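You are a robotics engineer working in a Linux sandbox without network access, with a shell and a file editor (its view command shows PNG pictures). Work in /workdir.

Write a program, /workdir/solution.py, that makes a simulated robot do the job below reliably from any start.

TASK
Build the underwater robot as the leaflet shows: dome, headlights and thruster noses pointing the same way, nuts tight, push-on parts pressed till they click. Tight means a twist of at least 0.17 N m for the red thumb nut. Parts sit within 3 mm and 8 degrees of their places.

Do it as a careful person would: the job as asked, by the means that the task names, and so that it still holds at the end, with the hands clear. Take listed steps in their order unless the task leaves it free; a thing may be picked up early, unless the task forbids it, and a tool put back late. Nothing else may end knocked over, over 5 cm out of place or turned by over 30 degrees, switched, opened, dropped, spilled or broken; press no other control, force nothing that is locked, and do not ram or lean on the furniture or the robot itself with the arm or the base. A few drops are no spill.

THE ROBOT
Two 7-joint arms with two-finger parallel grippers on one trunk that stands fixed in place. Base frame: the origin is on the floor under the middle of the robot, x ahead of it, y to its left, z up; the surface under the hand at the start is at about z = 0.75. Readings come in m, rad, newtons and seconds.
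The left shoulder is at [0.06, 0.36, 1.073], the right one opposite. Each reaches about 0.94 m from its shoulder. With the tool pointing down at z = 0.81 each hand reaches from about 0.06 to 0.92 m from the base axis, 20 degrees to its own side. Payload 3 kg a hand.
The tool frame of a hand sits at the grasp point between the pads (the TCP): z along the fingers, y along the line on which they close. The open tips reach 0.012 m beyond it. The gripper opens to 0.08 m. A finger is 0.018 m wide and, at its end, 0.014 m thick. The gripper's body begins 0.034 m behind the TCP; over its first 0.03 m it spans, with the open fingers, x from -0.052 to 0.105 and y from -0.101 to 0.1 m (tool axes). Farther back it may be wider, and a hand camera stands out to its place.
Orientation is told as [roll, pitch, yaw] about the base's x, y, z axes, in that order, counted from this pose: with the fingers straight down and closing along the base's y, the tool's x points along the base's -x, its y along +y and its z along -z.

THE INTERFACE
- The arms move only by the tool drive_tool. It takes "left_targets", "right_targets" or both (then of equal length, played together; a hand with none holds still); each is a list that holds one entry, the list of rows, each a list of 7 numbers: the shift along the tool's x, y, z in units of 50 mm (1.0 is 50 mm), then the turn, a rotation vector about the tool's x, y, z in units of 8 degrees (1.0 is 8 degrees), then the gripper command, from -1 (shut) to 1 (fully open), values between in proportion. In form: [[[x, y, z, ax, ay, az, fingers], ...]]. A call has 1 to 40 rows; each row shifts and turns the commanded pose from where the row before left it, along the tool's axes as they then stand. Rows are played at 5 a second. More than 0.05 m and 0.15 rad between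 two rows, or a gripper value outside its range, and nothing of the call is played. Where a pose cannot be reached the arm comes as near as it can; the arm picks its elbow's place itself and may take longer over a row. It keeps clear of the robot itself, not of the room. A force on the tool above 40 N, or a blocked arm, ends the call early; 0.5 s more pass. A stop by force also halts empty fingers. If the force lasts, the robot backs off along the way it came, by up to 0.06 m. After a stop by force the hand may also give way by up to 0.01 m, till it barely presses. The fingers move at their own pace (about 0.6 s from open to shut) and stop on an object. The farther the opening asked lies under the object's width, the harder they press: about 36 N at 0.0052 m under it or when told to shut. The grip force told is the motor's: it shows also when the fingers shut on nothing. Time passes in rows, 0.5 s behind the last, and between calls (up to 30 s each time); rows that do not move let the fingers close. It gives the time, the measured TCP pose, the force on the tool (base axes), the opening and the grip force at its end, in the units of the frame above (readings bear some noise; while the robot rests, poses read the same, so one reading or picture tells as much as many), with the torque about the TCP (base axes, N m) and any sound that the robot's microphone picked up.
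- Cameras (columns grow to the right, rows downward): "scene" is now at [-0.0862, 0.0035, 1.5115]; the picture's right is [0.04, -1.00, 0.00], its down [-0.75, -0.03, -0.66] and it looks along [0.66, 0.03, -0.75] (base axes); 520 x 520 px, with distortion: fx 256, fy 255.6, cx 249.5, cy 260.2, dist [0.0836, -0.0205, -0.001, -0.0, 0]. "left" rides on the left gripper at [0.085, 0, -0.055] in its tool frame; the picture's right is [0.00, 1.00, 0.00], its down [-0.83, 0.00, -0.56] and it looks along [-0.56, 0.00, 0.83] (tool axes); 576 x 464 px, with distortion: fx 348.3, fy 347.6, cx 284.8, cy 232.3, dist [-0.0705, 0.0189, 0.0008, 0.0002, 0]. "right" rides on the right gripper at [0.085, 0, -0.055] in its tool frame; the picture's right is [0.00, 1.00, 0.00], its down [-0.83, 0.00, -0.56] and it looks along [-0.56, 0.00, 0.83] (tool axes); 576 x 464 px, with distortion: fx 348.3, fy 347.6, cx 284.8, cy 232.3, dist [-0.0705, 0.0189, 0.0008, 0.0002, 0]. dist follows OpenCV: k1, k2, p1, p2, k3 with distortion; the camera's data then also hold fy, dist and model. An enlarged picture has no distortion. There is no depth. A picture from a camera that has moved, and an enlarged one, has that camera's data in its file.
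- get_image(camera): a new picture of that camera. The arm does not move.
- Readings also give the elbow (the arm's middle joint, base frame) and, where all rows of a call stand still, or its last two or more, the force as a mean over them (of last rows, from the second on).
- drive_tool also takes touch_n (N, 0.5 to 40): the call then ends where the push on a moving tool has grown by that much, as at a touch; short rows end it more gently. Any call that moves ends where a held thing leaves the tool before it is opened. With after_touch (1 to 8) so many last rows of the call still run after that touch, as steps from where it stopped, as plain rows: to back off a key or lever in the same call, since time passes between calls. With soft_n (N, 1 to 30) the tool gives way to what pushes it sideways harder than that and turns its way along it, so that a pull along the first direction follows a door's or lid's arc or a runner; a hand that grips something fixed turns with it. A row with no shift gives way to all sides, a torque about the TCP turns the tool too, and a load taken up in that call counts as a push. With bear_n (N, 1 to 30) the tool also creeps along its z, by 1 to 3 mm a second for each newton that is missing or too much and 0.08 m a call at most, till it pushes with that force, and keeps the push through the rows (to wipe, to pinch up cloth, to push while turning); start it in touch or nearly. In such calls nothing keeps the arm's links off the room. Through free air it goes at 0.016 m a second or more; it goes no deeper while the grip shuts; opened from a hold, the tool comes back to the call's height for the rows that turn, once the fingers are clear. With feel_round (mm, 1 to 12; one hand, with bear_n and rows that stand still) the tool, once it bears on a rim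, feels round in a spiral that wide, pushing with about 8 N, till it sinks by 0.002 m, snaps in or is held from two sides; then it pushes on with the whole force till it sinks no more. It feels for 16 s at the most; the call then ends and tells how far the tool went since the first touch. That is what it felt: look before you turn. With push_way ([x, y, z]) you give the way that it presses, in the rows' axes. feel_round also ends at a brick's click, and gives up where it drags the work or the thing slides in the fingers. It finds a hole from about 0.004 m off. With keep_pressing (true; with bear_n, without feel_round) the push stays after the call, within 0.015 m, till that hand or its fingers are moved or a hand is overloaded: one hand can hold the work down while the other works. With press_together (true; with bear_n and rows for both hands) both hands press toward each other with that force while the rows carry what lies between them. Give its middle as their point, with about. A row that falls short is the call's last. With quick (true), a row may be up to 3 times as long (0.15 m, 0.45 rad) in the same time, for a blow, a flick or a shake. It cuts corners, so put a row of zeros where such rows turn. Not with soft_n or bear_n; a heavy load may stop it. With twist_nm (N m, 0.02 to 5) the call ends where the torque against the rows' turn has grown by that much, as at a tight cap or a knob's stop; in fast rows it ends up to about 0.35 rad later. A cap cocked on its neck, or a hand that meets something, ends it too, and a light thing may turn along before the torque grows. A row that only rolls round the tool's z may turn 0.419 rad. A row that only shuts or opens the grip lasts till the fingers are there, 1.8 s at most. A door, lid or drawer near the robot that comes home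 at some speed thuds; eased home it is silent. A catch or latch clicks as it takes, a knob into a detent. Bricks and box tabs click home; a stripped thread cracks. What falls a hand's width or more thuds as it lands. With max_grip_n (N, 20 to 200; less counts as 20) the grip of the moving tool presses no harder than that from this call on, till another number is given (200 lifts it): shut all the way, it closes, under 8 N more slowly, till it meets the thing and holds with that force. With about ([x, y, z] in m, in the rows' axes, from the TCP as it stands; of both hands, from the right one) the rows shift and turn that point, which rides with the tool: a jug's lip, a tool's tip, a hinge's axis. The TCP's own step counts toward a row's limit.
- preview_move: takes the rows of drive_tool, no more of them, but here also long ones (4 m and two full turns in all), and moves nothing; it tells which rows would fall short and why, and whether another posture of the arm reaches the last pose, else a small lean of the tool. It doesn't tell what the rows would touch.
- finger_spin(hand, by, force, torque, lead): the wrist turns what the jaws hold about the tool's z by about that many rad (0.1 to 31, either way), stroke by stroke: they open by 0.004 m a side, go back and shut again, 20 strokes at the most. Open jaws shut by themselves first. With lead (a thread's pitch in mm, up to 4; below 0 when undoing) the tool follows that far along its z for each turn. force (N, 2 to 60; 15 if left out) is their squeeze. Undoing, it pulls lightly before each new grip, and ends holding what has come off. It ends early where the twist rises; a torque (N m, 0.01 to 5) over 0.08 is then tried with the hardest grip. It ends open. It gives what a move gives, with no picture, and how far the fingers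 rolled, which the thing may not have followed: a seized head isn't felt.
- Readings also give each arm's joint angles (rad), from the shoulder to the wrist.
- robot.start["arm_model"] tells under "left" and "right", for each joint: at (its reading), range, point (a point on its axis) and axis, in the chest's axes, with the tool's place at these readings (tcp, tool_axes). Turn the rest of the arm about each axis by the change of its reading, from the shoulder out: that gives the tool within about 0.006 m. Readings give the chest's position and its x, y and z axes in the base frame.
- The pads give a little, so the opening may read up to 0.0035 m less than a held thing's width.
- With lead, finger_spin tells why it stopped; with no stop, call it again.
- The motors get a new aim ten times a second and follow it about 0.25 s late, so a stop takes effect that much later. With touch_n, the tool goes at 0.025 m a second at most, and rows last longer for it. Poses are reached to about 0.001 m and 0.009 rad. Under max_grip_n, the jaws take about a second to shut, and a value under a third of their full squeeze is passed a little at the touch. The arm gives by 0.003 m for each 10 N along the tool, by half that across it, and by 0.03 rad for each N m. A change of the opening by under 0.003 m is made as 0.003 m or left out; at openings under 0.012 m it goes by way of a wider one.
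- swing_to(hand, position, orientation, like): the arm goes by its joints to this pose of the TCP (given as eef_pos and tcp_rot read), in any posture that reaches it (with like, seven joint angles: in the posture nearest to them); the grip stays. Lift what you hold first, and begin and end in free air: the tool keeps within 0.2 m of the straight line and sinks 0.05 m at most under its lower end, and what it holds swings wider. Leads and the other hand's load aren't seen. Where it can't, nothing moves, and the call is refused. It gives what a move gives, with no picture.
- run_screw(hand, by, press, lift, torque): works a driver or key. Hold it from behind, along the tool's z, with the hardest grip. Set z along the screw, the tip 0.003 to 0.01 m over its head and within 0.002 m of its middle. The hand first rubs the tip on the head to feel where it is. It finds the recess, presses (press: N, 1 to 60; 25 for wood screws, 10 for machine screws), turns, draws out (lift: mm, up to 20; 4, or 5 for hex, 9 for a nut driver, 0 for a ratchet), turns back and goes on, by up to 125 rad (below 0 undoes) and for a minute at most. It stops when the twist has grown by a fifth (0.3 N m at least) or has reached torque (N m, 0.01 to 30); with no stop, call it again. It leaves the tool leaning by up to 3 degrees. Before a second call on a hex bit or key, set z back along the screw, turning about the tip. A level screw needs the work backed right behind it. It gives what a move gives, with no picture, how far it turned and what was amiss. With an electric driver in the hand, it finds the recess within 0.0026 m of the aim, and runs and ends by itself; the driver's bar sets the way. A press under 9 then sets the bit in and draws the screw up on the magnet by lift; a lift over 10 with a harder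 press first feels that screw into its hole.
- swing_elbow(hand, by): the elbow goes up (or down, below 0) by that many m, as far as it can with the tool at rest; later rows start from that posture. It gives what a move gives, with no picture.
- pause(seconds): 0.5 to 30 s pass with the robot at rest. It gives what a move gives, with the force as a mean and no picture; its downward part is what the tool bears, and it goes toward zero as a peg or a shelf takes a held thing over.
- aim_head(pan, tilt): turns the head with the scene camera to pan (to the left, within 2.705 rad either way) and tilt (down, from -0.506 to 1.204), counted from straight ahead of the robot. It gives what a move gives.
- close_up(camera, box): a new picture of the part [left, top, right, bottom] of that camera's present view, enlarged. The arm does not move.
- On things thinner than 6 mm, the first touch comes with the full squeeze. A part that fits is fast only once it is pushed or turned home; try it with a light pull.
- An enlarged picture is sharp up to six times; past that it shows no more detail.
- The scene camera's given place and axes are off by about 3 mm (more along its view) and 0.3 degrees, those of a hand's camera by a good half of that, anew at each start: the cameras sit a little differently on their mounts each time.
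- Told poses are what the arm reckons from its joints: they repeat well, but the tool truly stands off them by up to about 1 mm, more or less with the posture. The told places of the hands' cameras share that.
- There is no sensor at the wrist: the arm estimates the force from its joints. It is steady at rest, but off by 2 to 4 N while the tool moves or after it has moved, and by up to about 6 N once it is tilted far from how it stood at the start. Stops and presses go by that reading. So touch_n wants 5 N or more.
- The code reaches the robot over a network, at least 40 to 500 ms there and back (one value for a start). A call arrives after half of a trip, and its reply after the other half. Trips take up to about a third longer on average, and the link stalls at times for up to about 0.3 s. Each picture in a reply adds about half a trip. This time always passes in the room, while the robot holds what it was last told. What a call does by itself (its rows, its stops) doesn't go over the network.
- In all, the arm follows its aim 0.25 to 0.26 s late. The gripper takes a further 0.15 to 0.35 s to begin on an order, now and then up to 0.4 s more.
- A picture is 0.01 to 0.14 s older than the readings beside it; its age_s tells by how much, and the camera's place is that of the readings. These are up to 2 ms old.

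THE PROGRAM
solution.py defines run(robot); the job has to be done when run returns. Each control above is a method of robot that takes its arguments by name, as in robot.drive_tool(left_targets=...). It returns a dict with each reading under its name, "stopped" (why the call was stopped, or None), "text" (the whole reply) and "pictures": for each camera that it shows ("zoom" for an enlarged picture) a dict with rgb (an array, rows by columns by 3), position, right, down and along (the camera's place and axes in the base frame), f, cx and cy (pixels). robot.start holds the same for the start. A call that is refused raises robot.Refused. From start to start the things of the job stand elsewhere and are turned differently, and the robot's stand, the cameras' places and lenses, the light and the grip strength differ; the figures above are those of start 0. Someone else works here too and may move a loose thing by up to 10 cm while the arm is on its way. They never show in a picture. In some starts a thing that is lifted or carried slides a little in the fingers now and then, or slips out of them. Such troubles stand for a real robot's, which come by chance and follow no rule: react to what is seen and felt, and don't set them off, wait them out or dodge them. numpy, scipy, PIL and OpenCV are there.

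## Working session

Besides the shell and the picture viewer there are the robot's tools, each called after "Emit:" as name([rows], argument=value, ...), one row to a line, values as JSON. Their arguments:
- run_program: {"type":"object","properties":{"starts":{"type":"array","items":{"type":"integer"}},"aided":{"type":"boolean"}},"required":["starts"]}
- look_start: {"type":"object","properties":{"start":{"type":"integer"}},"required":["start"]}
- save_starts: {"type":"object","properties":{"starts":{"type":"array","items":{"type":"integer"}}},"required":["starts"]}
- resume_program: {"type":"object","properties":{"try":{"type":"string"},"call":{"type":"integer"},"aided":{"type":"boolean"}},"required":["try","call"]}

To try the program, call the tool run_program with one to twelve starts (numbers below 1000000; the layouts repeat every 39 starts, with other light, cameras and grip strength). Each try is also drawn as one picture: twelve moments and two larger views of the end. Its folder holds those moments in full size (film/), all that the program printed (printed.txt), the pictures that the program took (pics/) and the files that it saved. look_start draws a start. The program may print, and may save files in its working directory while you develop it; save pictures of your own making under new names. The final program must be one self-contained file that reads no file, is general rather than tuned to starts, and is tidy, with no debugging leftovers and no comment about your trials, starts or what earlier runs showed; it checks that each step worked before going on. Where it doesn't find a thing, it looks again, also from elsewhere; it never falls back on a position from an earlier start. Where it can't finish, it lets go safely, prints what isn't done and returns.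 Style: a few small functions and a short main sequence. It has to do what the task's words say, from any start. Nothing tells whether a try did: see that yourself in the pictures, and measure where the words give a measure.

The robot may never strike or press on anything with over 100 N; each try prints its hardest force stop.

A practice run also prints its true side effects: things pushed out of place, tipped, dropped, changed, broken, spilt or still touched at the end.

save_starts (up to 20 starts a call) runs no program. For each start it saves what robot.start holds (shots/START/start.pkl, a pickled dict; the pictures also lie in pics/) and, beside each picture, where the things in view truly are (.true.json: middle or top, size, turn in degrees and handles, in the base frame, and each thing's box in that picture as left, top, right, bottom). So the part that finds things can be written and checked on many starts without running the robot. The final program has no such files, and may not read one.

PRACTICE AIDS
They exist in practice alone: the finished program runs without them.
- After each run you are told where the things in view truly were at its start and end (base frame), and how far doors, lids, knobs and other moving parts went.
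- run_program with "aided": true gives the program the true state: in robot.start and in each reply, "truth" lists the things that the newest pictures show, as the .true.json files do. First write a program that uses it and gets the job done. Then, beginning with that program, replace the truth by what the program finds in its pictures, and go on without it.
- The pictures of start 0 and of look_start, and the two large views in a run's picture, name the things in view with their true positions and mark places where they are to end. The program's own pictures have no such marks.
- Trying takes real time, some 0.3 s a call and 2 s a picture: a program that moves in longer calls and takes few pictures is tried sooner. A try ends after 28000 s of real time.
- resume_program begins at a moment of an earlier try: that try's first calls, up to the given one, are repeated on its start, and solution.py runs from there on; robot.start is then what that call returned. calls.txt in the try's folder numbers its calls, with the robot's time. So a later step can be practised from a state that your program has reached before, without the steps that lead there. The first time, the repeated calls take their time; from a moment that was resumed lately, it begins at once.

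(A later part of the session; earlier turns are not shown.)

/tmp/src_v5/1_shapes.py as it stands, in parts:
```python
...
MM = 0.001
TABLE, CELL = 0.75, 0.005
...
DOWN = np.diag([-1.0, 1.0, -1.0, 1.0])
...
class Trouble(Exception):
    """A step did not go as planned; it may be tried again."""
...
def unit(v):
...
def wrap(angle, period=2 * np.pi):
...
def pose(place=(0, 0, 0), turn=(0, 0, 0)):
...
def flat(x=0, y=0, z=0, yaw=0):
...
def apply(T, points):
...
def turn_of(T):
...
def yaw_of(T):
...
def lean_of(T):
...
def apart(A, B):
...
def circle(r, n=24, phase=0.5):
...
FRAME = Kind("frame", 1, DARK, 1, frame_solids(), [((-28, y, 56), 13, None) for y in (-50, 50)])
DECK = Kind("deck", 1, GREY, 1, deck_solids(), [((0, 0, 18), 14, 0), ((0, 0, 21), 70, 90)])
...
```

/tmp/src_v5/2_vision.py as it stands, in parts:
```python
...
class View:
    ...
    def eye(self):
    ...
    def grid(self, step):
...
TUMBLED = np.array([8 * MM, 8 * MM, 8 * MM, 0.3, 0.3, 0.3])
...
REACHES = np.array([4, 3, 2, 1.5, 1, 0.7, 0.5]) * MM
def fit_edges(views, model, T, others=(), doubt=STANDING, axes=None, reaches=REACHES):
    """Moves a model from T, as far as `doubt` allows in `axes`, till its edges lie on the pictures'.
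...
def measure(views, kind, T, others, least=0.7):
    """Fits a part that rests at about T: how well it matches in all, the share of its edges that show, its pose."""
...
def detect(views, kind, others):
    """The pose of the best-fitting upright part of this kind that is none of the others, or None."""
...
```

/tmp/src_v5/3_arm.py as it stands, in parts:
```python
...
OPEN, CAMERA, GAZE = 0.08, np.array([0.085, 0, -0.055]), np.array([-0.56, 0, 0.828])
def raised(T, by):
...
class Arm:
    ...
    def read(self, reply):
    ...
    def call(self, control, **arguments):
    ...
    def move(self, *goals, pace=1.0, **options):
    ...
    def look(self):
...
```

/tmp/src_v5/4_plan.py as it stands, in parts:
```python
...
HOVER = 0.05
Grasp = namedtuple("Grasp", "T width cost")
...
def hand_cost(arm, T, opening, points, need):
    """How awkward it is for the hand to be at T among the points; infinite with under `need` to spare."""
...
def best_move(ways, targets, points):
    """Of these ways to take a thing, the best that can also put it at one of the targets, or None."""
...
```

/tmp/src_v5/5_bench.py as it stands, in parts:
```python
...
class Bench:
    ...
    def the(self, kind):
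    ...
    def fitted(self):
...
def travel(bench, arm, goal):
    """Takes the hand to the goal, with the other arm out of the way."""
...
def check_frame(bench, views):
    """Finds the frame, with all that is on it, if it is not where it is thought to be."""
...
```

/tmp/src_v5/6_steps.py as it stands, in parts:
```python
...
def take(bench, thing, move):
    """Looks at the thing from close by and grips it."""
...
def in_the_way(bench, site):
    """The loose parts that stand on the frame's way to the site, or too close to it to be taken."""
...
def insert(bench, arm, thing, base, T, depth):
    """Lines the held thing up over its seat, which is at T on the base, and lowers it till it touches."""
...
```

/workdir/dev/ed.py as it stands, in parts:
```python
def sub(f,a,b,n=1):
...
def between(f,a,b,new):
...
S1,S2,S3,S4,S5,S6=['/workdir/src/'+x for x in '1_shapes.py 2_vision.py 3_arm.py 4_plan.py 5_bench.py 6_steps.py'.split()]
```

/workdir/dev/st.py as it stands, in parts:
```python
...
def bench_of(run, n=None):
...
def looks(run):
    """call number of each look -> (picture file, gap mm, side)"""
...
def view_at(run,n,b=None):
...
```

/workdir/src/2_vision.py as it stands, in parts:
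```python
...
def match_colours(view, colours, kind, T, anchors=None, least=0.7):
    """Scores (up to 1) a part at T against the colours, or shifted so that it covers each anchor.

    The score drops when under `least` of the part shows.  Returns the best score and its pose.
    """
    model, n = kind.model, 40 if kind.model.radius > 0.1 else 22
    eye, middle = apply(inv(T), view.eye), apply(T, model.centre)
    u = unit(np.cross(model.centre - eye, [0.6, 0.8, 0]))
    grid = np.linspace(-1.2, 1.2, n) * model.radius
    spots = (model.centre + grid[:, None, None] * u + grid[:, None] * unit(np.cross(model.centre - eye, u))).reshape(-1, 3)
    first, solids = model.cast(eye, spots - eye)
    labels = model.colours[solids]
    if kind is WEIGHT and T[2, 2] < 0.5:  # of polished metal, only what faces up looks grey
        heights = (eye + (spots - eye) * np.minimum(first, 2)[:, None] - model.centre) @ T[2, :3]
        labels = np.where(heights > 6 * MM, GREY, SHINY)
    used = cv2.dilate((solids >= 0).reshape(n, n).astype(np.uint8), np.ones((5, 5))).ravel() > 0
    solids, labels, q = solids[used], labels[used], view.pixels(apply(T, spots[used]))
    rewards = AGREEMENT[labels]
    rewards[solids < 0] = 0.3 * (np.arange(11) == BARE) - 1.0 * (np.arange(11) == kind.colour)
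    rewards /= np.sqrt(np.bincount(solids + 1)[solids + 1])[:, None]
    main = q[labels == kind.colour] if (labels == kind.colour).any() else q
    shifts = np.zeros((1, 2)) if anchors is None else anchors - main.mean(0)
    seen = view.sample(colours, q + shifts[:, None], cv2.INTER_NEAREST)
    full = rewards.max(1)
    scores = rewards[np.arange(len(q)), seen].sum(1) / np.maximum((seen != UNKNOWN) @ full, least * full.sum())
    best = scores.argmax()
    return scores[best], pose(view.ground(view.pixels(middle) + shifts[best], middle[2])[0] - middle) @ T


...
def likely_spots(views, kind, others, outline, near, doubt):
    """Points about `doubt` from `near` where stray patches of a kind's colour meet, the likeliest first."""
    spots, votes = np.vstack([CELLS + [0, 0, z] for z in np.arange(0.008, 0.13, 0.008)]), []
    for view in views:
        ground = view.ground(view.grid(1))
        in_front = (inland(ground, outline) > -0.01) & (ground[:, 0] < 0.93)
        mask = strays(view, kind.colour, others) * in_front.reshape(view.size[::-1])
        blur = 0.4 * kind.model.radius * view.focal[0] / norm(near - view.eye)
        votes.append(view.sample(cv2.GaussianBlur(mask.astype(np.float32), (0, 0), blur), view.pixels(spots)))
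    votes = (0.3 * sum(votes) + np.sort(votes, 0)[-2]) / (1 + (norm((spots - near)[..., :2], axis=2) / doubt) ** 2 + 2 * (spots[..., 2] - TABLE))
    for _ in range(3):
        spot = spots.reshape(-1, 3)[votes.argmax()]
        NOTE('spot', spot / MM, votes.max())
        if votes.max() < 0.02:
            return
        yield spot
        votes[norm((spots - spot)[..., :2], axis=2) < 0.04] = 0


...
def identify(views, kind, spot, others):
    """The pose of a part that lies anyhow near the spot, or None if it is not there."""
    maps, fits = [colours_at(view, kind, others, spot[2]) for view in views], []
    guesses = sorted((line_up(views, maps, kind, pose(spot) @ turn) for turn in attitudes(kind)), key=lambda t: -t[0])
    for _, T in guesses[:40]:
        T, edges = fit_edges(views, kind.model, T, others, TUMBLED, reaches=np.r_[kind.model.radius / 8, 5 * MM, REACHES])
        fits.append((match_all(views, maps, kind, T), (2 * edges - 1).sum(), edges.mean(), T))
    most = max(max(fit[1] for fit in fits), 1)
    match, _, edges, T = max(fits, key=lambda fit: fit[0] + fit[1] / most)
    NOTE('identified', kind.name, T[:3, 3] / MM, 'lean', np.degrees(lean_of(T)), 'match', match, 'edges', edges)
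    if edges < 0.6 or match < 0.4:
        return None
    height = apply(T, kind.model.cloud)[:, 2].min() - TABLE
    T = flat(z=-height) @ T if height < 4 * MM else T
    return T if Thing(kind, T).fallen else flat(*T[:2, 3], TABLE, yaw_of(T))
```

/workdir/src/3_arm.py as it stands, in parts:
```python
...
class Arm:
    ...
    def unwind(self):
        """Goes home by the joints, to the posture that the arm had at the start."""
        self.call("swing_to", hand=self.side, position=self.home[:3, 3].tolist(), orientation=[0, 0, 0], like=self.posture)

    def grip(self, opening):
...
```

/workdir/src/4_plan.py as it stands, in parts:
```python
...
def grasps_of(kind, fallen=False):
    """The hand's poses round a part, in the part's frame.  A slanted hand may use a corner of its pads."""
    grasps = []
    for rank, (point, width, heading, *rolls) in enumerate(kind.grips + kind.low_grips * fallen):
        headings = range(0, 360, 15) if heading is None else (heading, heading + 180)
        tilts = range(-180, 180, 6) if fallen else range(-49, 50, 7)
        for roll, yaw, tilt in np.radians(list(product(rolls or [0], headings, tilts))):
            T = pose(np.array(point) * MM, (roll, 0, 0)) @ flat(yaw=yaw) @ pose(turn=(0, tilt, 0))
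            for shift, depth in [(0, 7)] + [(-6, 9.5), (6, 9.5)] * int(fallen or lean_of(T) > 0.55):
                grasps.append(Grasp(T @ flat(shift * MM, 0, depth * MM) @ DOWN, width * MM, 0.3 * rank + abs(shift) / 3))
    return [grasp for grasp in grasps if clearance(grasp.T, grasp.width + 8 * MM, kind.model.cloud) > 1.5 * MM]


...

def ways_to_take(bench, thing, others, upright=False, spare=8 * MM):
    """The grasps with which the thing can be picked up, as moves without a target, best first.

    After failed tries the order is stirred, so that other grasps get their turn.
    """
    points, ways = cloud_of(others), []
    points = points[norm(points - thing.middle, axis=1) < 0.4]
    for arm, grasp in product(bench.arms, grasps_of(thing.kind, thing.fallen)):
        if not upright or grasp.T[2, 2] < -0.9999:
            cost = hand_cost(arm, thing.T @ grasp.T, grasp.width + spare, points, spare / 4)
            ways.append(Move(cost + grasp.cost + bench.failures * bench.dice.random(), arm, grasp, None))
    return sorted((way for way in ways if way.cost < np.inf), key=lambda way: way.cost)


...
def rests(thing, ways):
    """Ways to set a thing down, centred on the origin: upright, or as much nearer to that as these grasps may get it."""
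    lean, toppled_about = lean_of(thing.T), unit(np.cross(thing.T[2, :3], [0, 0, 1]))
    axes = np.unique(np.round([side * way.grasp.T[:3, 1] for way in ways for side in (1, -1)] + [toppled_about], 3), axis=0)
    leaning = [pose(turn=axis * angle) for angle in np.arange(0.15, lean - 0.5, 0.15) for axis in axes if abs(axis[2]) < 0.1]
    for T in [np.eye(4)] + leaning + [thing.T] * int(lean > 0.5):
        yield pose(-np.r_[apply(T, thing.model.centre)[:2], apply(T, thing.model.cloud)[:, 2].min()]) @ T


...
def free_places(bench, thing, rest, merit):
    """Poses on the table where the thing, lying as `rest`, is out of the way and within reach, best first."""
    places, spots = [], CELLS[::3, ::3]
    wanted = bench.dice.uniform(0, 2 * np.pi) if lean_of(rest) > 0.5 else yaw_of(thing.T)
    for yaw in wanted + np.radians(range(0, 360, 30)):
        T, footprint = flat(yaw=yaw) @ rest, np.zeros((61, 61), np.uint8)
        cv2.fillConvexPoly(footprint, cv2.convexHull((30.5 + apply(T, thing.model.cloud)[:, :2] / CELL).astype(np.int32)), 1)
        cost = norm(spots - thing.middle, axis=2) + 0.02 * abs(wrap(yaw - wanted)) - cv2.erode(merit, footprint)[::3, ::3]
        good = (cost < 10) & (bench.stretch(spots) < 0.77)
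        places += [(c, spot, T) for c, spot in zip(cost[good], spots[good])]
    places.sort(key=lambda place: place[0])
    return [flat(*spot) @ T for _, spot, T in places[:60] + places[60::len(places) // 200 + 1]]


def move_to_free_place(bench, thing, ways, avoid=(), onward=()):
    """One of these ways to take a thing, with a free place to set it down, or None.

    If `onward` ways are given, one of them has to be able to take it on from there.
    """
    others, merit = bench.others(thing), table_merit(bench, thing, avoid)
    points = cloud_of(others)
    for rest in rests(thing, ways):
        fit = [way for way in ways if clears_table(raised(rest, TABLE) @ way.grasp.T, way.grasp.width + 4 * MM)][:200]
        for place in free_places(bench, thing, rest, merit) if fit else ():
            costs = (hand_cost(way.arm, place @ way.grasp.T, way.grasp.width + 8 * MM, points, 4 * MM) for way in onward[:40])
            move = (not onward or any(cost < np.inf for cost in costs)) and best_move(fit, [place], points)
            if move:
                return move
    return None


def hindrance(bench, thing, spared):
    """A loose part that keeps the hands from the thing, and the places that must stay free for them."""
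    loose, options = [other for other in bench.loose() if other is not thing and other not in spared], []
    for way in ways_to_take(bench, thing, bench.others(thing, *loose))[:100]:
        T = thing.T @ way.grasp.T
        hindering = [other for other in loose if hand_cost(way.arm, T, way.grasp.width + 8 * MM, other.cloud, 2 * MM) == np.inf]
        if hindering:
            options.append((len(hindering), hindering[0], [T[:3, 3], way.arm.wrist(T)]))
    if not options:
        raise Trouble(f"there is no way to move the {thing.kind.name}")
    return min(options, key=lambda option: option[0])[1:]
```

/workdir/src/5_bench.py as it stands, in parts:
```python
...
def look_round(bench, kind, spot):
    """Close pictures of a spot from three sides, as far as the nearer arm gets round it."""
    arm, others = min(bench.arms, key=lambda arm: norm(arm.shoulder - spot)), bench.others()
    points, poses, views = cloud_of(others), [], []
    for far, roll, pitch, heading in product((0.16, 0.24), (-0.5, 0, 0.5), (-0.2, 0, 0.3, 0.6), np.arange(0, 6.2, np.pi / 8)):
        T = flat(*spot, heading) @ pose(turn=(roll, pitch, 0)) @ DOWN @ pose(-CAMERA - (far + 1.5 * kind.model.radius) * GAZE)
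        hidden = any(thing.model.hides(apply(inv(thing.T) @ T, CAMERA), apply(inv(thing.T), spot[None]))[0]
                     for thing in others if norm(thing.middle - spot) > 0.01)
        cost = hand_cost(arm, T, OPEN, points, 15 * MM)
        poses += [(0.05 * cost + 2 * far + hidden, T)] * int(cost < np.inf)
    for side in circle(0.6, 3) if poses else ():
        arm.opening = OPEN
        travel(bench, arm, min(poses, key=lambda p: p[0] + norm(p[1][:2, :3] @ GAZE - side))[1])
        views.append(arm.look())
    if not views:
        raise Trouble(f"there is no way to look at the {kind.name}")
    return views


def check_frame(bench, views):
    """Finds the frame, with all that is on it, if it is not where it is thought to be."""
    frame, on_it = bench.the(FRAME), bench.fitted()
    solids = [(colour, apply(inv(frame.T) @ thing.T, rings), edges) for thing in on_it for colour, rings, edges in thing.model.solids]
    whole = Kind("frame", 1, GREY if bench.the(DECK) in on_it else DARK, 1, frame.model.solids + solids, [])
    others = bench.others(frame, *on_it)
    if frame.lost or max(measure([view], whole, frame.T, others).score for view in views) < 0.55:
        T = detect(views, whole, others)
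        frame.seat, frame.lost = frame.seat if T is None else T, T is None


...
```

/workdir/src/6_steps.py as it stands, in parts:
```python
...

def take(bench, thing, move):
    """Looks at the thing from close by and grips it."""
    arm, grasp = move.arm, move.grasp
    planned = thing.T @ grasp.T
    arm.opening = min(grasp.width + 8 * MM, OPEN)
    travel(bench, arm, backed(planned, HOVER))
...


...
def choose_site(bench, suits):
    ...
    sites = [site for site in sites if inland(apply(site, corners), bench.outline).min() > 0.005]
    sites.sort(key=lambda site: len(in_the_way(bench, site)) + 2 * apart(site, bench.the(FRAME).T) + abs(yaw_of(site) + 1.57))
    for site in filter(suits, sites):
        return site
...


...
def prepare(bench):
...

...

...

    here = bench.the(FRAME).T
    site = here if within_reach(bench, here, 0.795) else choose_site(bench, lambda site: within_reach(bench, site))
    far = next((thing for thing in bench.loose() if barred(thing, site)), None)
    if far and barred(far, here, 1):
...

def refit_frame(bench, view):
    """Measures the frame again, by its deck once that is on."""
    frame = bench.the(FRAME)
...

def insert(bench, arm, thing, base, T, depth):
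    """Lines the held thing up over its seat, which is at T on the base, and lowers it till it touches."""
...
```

```bash
cd /workdir; cat dev/ed.py; cat > /tmp/p.py <<'E'
exec(open('/workdir/dev/ed.py').read())
between(S6,'def refit_frame','def insert','''SHIFTS = np.vstack([circle(r * MM, r) for r in (6, 11, 16)])


def refit_frame(bench, view, shifts=SHIFTS):
    """Measures the frame again, by its deck once that is on; where it fits badly, shifted places are tried."""
    frame = bench.the(FRAME)
    base = bench.the(DECK) if bench.the(DECK).base is frame else frame
    doubt, others = np.array([3 * MM, 3 * MM, 1 * MM, 1e-6, 1e-6, 0.03]), bench.others(base)
    T, edges = fit_edges([view], base.model, base.T, others, doubt)
    for shift in shifts:
        if edges.mean() < 0.8:
            other = fit_edges([view], base.model, flat(*shift) @ base.T, others, doubt, reaches=np.r_[6 * MM, REACHES])
            T, edges = max((T, edges), other, key=lambda fit: (2 * fit[1] - 1).sum())
    NOTE('refit', base.kind.name, (T - base.T)[:3, 3] / MM, np.degrees(turn_of(inv(base.T) @ T))[2], 'share', edges.mean(), len(edges))
    if len(edges) < 50:
        return
    if edges.mean() < 0.5:
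        raise Trouble("the frame is not where it was")
    frame.T = T @ inv(base.T) @ frame.T


def sight_seat(bench, move):
    """Measures the frame with the empty hand, from where that will then put the part in."""
    move.arm.opening = min(move.grasp.width + 4 * MM, OPEN)
    travel(bench, move.arm, raised(move.target @ move.grasp.T, HOVER))
    refit_frame(bench, move.arm.look())


''')
sub(S6,'''        refit_frame(bench, view)
        measure_held''','''        refit_frame(bench, view, shifts=())
        measure_held''')
sub(S6,'''    take(bench, thing, move)
    insert(''','''    sight_seat(bench, move)
    take(bench, thing, move)
    insert(''')
sub(S5,'''    if frame.lost or max(measure([view], whole, frame.T, others).score for view in views) < 0.55:
        T = detect(views, whole, others)
        frame.seat, frame.lost = frame.seat if T is None else T, T is None
''','''    fits = [] if frame.lost else [measure([view], whole, frame.T, others) for view in views]
    NOTE('frame check', np.array([fit[:2] for fit in fits]))
    fits = [fit for fit in fits if fit.score > 0.55 and fit.edges > 0.6]
    T = max(fits, key=lambda fit: fit.score).T if fits else detect(views, whole, others)
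    frame.seat, frame.lost = frame.seat if T is None else T, T is None
''')
E
python3 /tmp/p.py
cat > /tmp/a5.py <<'E'
exec(open('/workdir/dev/st.py').read())
def NOTE(*a): print(*a)
for run in sys.argv[1:]:
    txt=open(f'/workdir/runs/{run}/log.txt').read(); L=looks(run)
    ms=[int(x) for x in re.findall(r'#(\d+) \S+ mount',txt)]
    for m in ms[3::2][:3]:
        ns=[n for n in L if n<=m][-4:]
        b=bench_of(run,min(n for n in L if n>m)); b0=bench_of(run,m)
        b0.arms=b.arms
        views=[view_at(run,n,b0)[0] for n in ns]
        F=b0.the(FRAME).T.copy(); t=time.time(); print(run,m,len(b0.fitted()),end=' '); check_frame(b0,views)
        print('   moved',(b0.the(FRAME).T-F)[:3,3]/MM,np.degrees(yaw_of(b0.the(FRAME).T)-yaw_of(F)),b0.the(FRAME).lost,round(time.time()-t,1))
E
python3 /tmp/a5.py 028_start81 028_start84 028_start56 027_start51 027_start54 | tr -d '\n' | sed 's/02[78]_/\n&/g'
```

```text
def sub(f,a,b,n=1):
    s=open(f).read(); assert s.count(a)>=1,(f,a); open(f,'w').write(s.replace(a,b) if n==0 else s.replace(a,b,n))
def between(f,a,b,new):
    s=open(f).read(); i=s.index(a); j=s.index(b,i) if b else len(s); open(f,'w').write(s[:i]+new+s[j:])
S1,S2,S3,S4,S5,S6=['/workdir/src/'+x for x in '1_shapes.py 2_vision.py 3_arm.py 4_plan.py 5_bench.py 6_steps.py'.split()]

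028_start81 639 19 frame check [[0.78 0.85] [0.61 0.87] [0.84 0.94] [0.5  0.92]]   moved [-4.51  0.71  0.  ] 2.2235703143555123 False 6.2
028_start81 674 19 frame check [[0.75 0.89] [0.67 0.88] [0.81 0.93] [0.49 0.91]]   moved [-4.48  0.43  0.  ] 2.3535313126945407 False 4.9
028_start81 709 19 frame check [[0.75 0.88] [0.67 0.89] [0.82 0.93] [0.46 0.91]]   moved [-4.45  0.72  0.  ] 2.2680745491678826 False 5.0
028_start84 69 0 frame check [[0.87 0.93] [0.84 0.94] [0.91 0.93] [0.79 0.92]]   moved [0.38 0.64 0.  ] 0.06615291165277881 False 0.8
028_start84 326 7 frame check [[0.75 0.86] [0.49 0.82] [0.69 0.87] [0.55 0.85]]   moved [-0.4  0.3 -0. ] 0.13890870836271824 False 1.6
028_start84 405 9 frame check [[0.83 0.89] [0.58 0.94] [0.85 0.87] [0.62 0.92]]   moved [ 4.1  -0.33  0.  ] -0.09187070268908983 False 2.8
028_start56 234 5 frame check [[0.74 0.85] [0.51 0.8 ] [0.71 0.88] [0.48 0.83]]   moved [ 0.9  -0.76 -0.  ] 0.2740629333196131 False 1.2
028_start56 339 7 frame check [[0.74 0.82] [0.53 0.88] [0.73 0.87] [0.48 0.86]]   moved [2.35 1.96 0.  ] 0.2896391623353886 False 1.9
028_start56 379 7 frame check [[0.75 0.85] [0.46 0.81] [0.68 0.85] [0.52 0.87]]   moved [1.6  0.36 0.  ] -0.4984090124291253 False 1.6
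027_start51 137 0 frame check [[0.86 0.89] [0.61 0.76] [0.9  0.9 ] [0.61 0.83]]   moved [ 2.44 -1.28  0.  ] 0.08683710491831238 False 0.7
027_start51 562 11 frame check [[0.83 0.93] [0.6  0.83] [0.88 0.95] [0.57 0.95]]   moved [ 0.23 -2.31  0.  ] 0.16259041587476547 False 2.8
027_start51 606 11 frame check [[0.81 0.93] [0.63 0.77] [0.89 0.93] [0.58 0.94]]   moved [ 1.06 -2.18  0.  ] 0.23500252783204967 False 3.2
027_start54 118 0 frame check [[0.82 0.86] [0.51 0.69] [0.8  0.91] [0.58 0.84]]   moved [ 1.   -1.78  0.  ] -0.08376144888533961 False 0.8
027_start54 269 5 frame check [[0.75 0.82] [0.49 0.8 ] [0.77 0.85] [0.53 0.84]]   moved [-0.65  4.23  0.  ] -0.12517375148194623 False 1.5
027_start54 342 6 frame check [[0.74 0.79] [0.48 0.78] [0.77 0.87] [0.55 0.86]]   moved [-0.8   0.88  0.  ] -0.9076254559931783 False 1.6
```

```bash
cd /workdir; awk 'length>120 && $0 !~ /NOTE\(/ {print FILENAME": "FNR": "length}' src/*.py; python3 -m pyflakes --version; python3 -m flake8 --version; python3 -m pycodestyle --version; cat > /tmp/un.py <<'E'
import ast,glob,re
src=''.join(open(f).read() for f in sorted(glob.glob('/workdir/src/*.py')))
src=''.join(l for l in src.splitlines(True) if not l.strip().startswith('NOTE('))
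t=ast.parse(src)
names=set()
for n in ast.walk(t):
    if isinstance(n,(ast.FunctionDef,ast.ClassDef)): names.add(n.name)
    if isinstance(n,ast.Name) and isinstance(n.ctx,ast.Store): names.add(n.id)
    if isinstance(n,ast.Attribute) and isinstance(n.ctx,ast.Store): names.add(n.attr)
    if isinstance(n,ast.arg): names.add(n.arg)
    if isinstance(n,ast.alias): names.add(n.asname or n.name)
print([n for n in names if len(re.findall(r'\b'+n+r'\b',src))<2])
for n in ast.walk(t):
    if isinstance(n,ast.FunctionDef):
        body={x.id for x in ast.walk(n) if isinstance(x,ast.Name) and isinstance(x.ctx,ast.Load)}
        st={x.id for x in ast.walk(n) if isinstance(x,ast.Name) and isinstance(x.ctx,ast.Store)}|{a.arg for a in n.args.args}
        u=st-body-{'_','self'}
        if u: print(n.name,u)
print(sorted([(n.end_lineno-n.lineno+1,n.name) for n in ast.walk(t) if isinstance(n,ast.FunctionDef)])[-8:], len(src.splitlines()))
E
python3 /tmp/un.py
```

```text
src/2_vision.py: 193: 123
src/2_vision.py: 305: 145
src/2_vision.py: 351: 122
src/3_arm.py: 92: 123
src/4_plan.py: 47: 121
src/4_plan.py: 110: 121
src/4_plan.py: 112: 124
src/4_plan.py: 113: 125
src/4_plan.py: 141: 125
src/4_plan.py: 142: 122
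src/4_plan.py: 159: 126
src/4_plan.py: 171: 128
src/5_bench.py: 90: 126
src/5_bench.py: 91: 126
src/5_bench.py: 108: 134
src/6_steps.py: 104: 126
[]
[(20, 'achieve'), (21, 'edge_offsets'), (23, 'install'), (23, 'prepare'), (23, 'tighten'), (27, 'fit_edges'), (27, 'match_colours'), (28, '__init__')] 1532
python3.13: No module named pyflakes
python3.13: No module named flake8
python3.13: No module named pycodestyle
```

```bash
cd /workdir; cat > /tmp/p.py <<'E'
exec(open('/workdir/dev/ed.py').read())
sub(S2,'''    spots = (model.centre + grid[:, None, None] * u + grid[:, None] * unit(np.cross(model.centre - eye, u))).reshape(-1, 3)
''','''    v = unit(np.cross(model.centre - eye, u))
    spots = (model.centre + grid[:, None, None] * u + grid[:, None] * v).reshape(-1, 3)
''')
sub(S2,'''    votes = (0.3 * sum(votes) + np.sort(votes, 0)[-2]) / (1 + (norm((spots - near)[..., :2], axis=2) / doubt) ** 2 + 2 * (spots[..., 2] - TABLE))
''','''    oddness = 1 + (norm((spots - near)[..., :2], axis=2) / doubt) ** 2 + 2 * (spots[..., 2] - TABLE)
    votes = (0.3 * sum(votes) + np.sort(votes, 0)[-2]) / oddness
''')
sub(S2,'''    for _, T in guesses[:40]:
        T, edges = fit_edges(views, kind.model, T, others, TUMBLED, reaches=np.r_[kind.model.radius / 8, 5 * MM, REACHES])
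''','''    reaches = np.r_[kind.model.radius / 8, 5 * MM, REACHES]
    for _, T in guesses[:40]:
        T, edges = fit_edges(views, kind.model, T, others, TUMBLED, reaches=reaches)
''')
sub(S3,'''        self.call("swing_to", hand=self.side, position=self.home[:3, 3].tolist(), orientation=[0, 0, 0], like=self.posture)
''','''        place = self.home[:3, 3].tolist()
        self.call("swing_to", hand=self.side, position=place, orientation=[0, 0, 0], like=self.posture)
''')
sub(S4,'''                grasps.append(Grasp(T @ flat(shift * MM, 0, depth * MM) @ DOWN, width * MM, 0.3 * rank + abs(shift) / 3))
''','''                cost = 0.3 * rank + abs(shift) / 3
                grasps.append(Grasp(T @ flat(shift * MM, 0, depth * MM) @ DOWN, width * MM, cost))
''')
between(S4,'    """Ways to set a thing down, centred','    for T in [np.eye(4)] + leaning','''    """Ways to set a thing down, centred on the origin: upright, or as near to that as these grasps may get it."""
    lean, toppled_about = lean_of(thing.T), unit(np.cross(thing.T[2, :3], [0, 0, 1]))
    axes = [side * way.grasp.T[:3, 1] for way in ways for side in (1, -1)] + [toppled_about]
    level = [axis for axis in np.unique(np.round(axes, 3), axis=0) if abs(axis[2]) < 0.1]
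    leaning = [pose(turn=axis * angle) for angle in np.arange(0.15, lean - 0.5, 0.15) for axis in level]
''')
sub(S4,'''        cv2.fillConvexPoly(footprint, cv2.convexHull((30.5 + apply(T, thing.model.cloud)[:, :2] / CELL).astype(np.int32)), 1)
        cost = norm(spots - thing.middle, axis=2) + 0.02 * abs(wrap(yaw - wanted)) - cv2.erode(merit, footprint)[::3, ::3]
''','''        covered = (30.5 + apply(T, thing.model.cloud)[:, :2] / CELL).astype(np.int32)
        cv2.fillConvexPoly(footprint, cv2.convexHull(covered), 1)
        effort = norm(spots - thing.middle, axis=2) + 0.02 * abs(wrap(yaw - wanted))
        cost = effort - cv2.erode(merit, footprint)[::3, ::3]
''')
sub(S4,'''            costs = (hand_cost(way.arm, place @ way.grasp.T, way.grasp.width + 8 * MM, points, 4 * MM) for way in onward[:40])
            move = (not onward or any(cost < np.inf for cost in costs)) and best_move(fit, [place], points)
''','''            takeable = not onward or any(has_room(way, place, points, 4 * MM) for way in onward[:40])
            move = takeable and best_move(fit, [place], points)
''')
sub(S4,'''        hindering = [other for other in loose if hand_cost(way.arm, T, way.grasp.width + 8 * MM, other.cloud, 2 * MM) == np.inf]
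''','''        hindering = [other for other in loose if not has_room(way, thing.T, other.cloud, 2 * MM)]
''')
sub(S4,'''def ways_to_take(''','''def has_room(way, place, points, need):
    """Whether a thing at this place can be taken in this way."""
    return hand_cost(way.arm, place @ way.grasp.T, way.grasp.width + 8 * MM, points, need) < np.inf


def ways_to_take(''')
sub(S5,'''    for far, roll, pitch, heading in product((0.16, 0.24), (-0.5, 0, 0.5), (-0.2, 0, 0.3, 0.6), np.arange(0, 6.2, np.pi / 8)):
        T = flat(*spot, heading) @ pose(turn=(roll, pitch, 0)) @ DOWN @ pose(-CAMERA - (far + 1.5 * kind.model.radius) * GAZE)
''','''    distances, headings = np.array([0.16, 0.24]) + 1.5 * kind.model.radius, np.arange(16) * np.pi / 8
    for far, roll, pitch, heading in product(distances, (-0.5, 0, 0.5), (-0.2, 0, 0.3, 0.6), headings):
        T = flat(*spot, heading) @ pose(turn=(roll, pitch, 0)) @ DOWN @ pose(-CAMERA - far * GAZE)
''')
sub(S5,'''    solids = [(colour, apply(inv(frame.T) @ thing.T, rings), edges) for thing in on_it for colour, rings, edges in thing.model.solids]
''','''    solids = [(colour, apply(inv(frame.T) @ thing.T, rings), edges)
              for thing in on_it for colour, rings, edges in thing.model.solids]
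''')
sub(S6,'''    sites.sort(key=lambda site: len(in_the_way(bench, site)) + 2 * apart(site, bench.the(FRAME).T) + abs(yaw_of(site) + 1.57))
''','''    here = bench.the(FRAME).T
    sites.sort(key=lambda site: len(in_the_way(bench, site)) + 2 * apart(site, here) + abs(yaw_of(site) + 1.57))
''')
E
python3 /tmp/p.py; awk 'length>120 && $0 !~ /NOTE\(/ {print FILENAME": "FNR": "length}' src/*.py; python3 /tmp/un.py; python3 dev/build.py; python3 -c "import solution" ; rm -f log.txt; timeout 500 python3 dev/dry.py 3 | tail -5
```

```text
[]
[(20, 'achieve'), (21, 'edge_offsets'), (23, 'install'), (23, 'prepare'), (23, 'tighten'), (27, 'fit_edges'), (28, '__init__'), (28, 'match_colours')] 1548
3 Traceback (most recent call last):
  File "<string>", line 745, in call
AttributeError: 'FakeArm' object has no attribute 'robot'

During handling of the above exception, another exception occurred:

Traceback (most recent call last):
  File "/workdir/dev/dry.py", line 53, in <module>
    if not dry(b): plan_view(b,f'/tmp/p{n}.png')
           ~~~^^^
  File "/workdir/dev/dry.py", line 30, in dry
    for s in LEAFLET: achieve(b,install,s)
                      ~~~~~~~^^^^^^^^^^^^^
  File "<string>", line 1525, in achieve
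  File "<string>", line 1481, in install
  File "<string>", line 1366, in sight_seat
  File "<string>", line 1060, in travel
  File "<string>", line 1081, in fly
  File "<string>", line 793, in move
  File "<string>", line 786, in drive
  File "<string>", line 746, in call
AttributeError: 'FakeArm' object has no attribute 'robot'
```

```bash
cd /workdir; grep -n "def insert\|def take" dev/dry.py; sed -i '0,/^def take/s//def sight_seat(*a): pass\ndef take/' dev/dry.py; timeout 500 python3 dev/dry.py 3 | tail -5; cp -r src /tmp/src_v6
```

```text
5:def take(bench,thing,move): LOG.append((thing.kind.name,move.arm.side[0],round(np.degrees(lean_of(thing.T@move.grasp.T@DOWN))),round(float(move.cost),1)))
13:def insert(*a): pass
3 OK 52s aside propeller guard l 0 0.0; aside thumb nut r 0 2.2; aside propeller guard l 0 0.0; aside thruster r 0 0.6; FRAME [0.64, 0.04]; aside pressure hull r 28 4.0; pressure hull r 7 4.4; deck l 28 3.6
```

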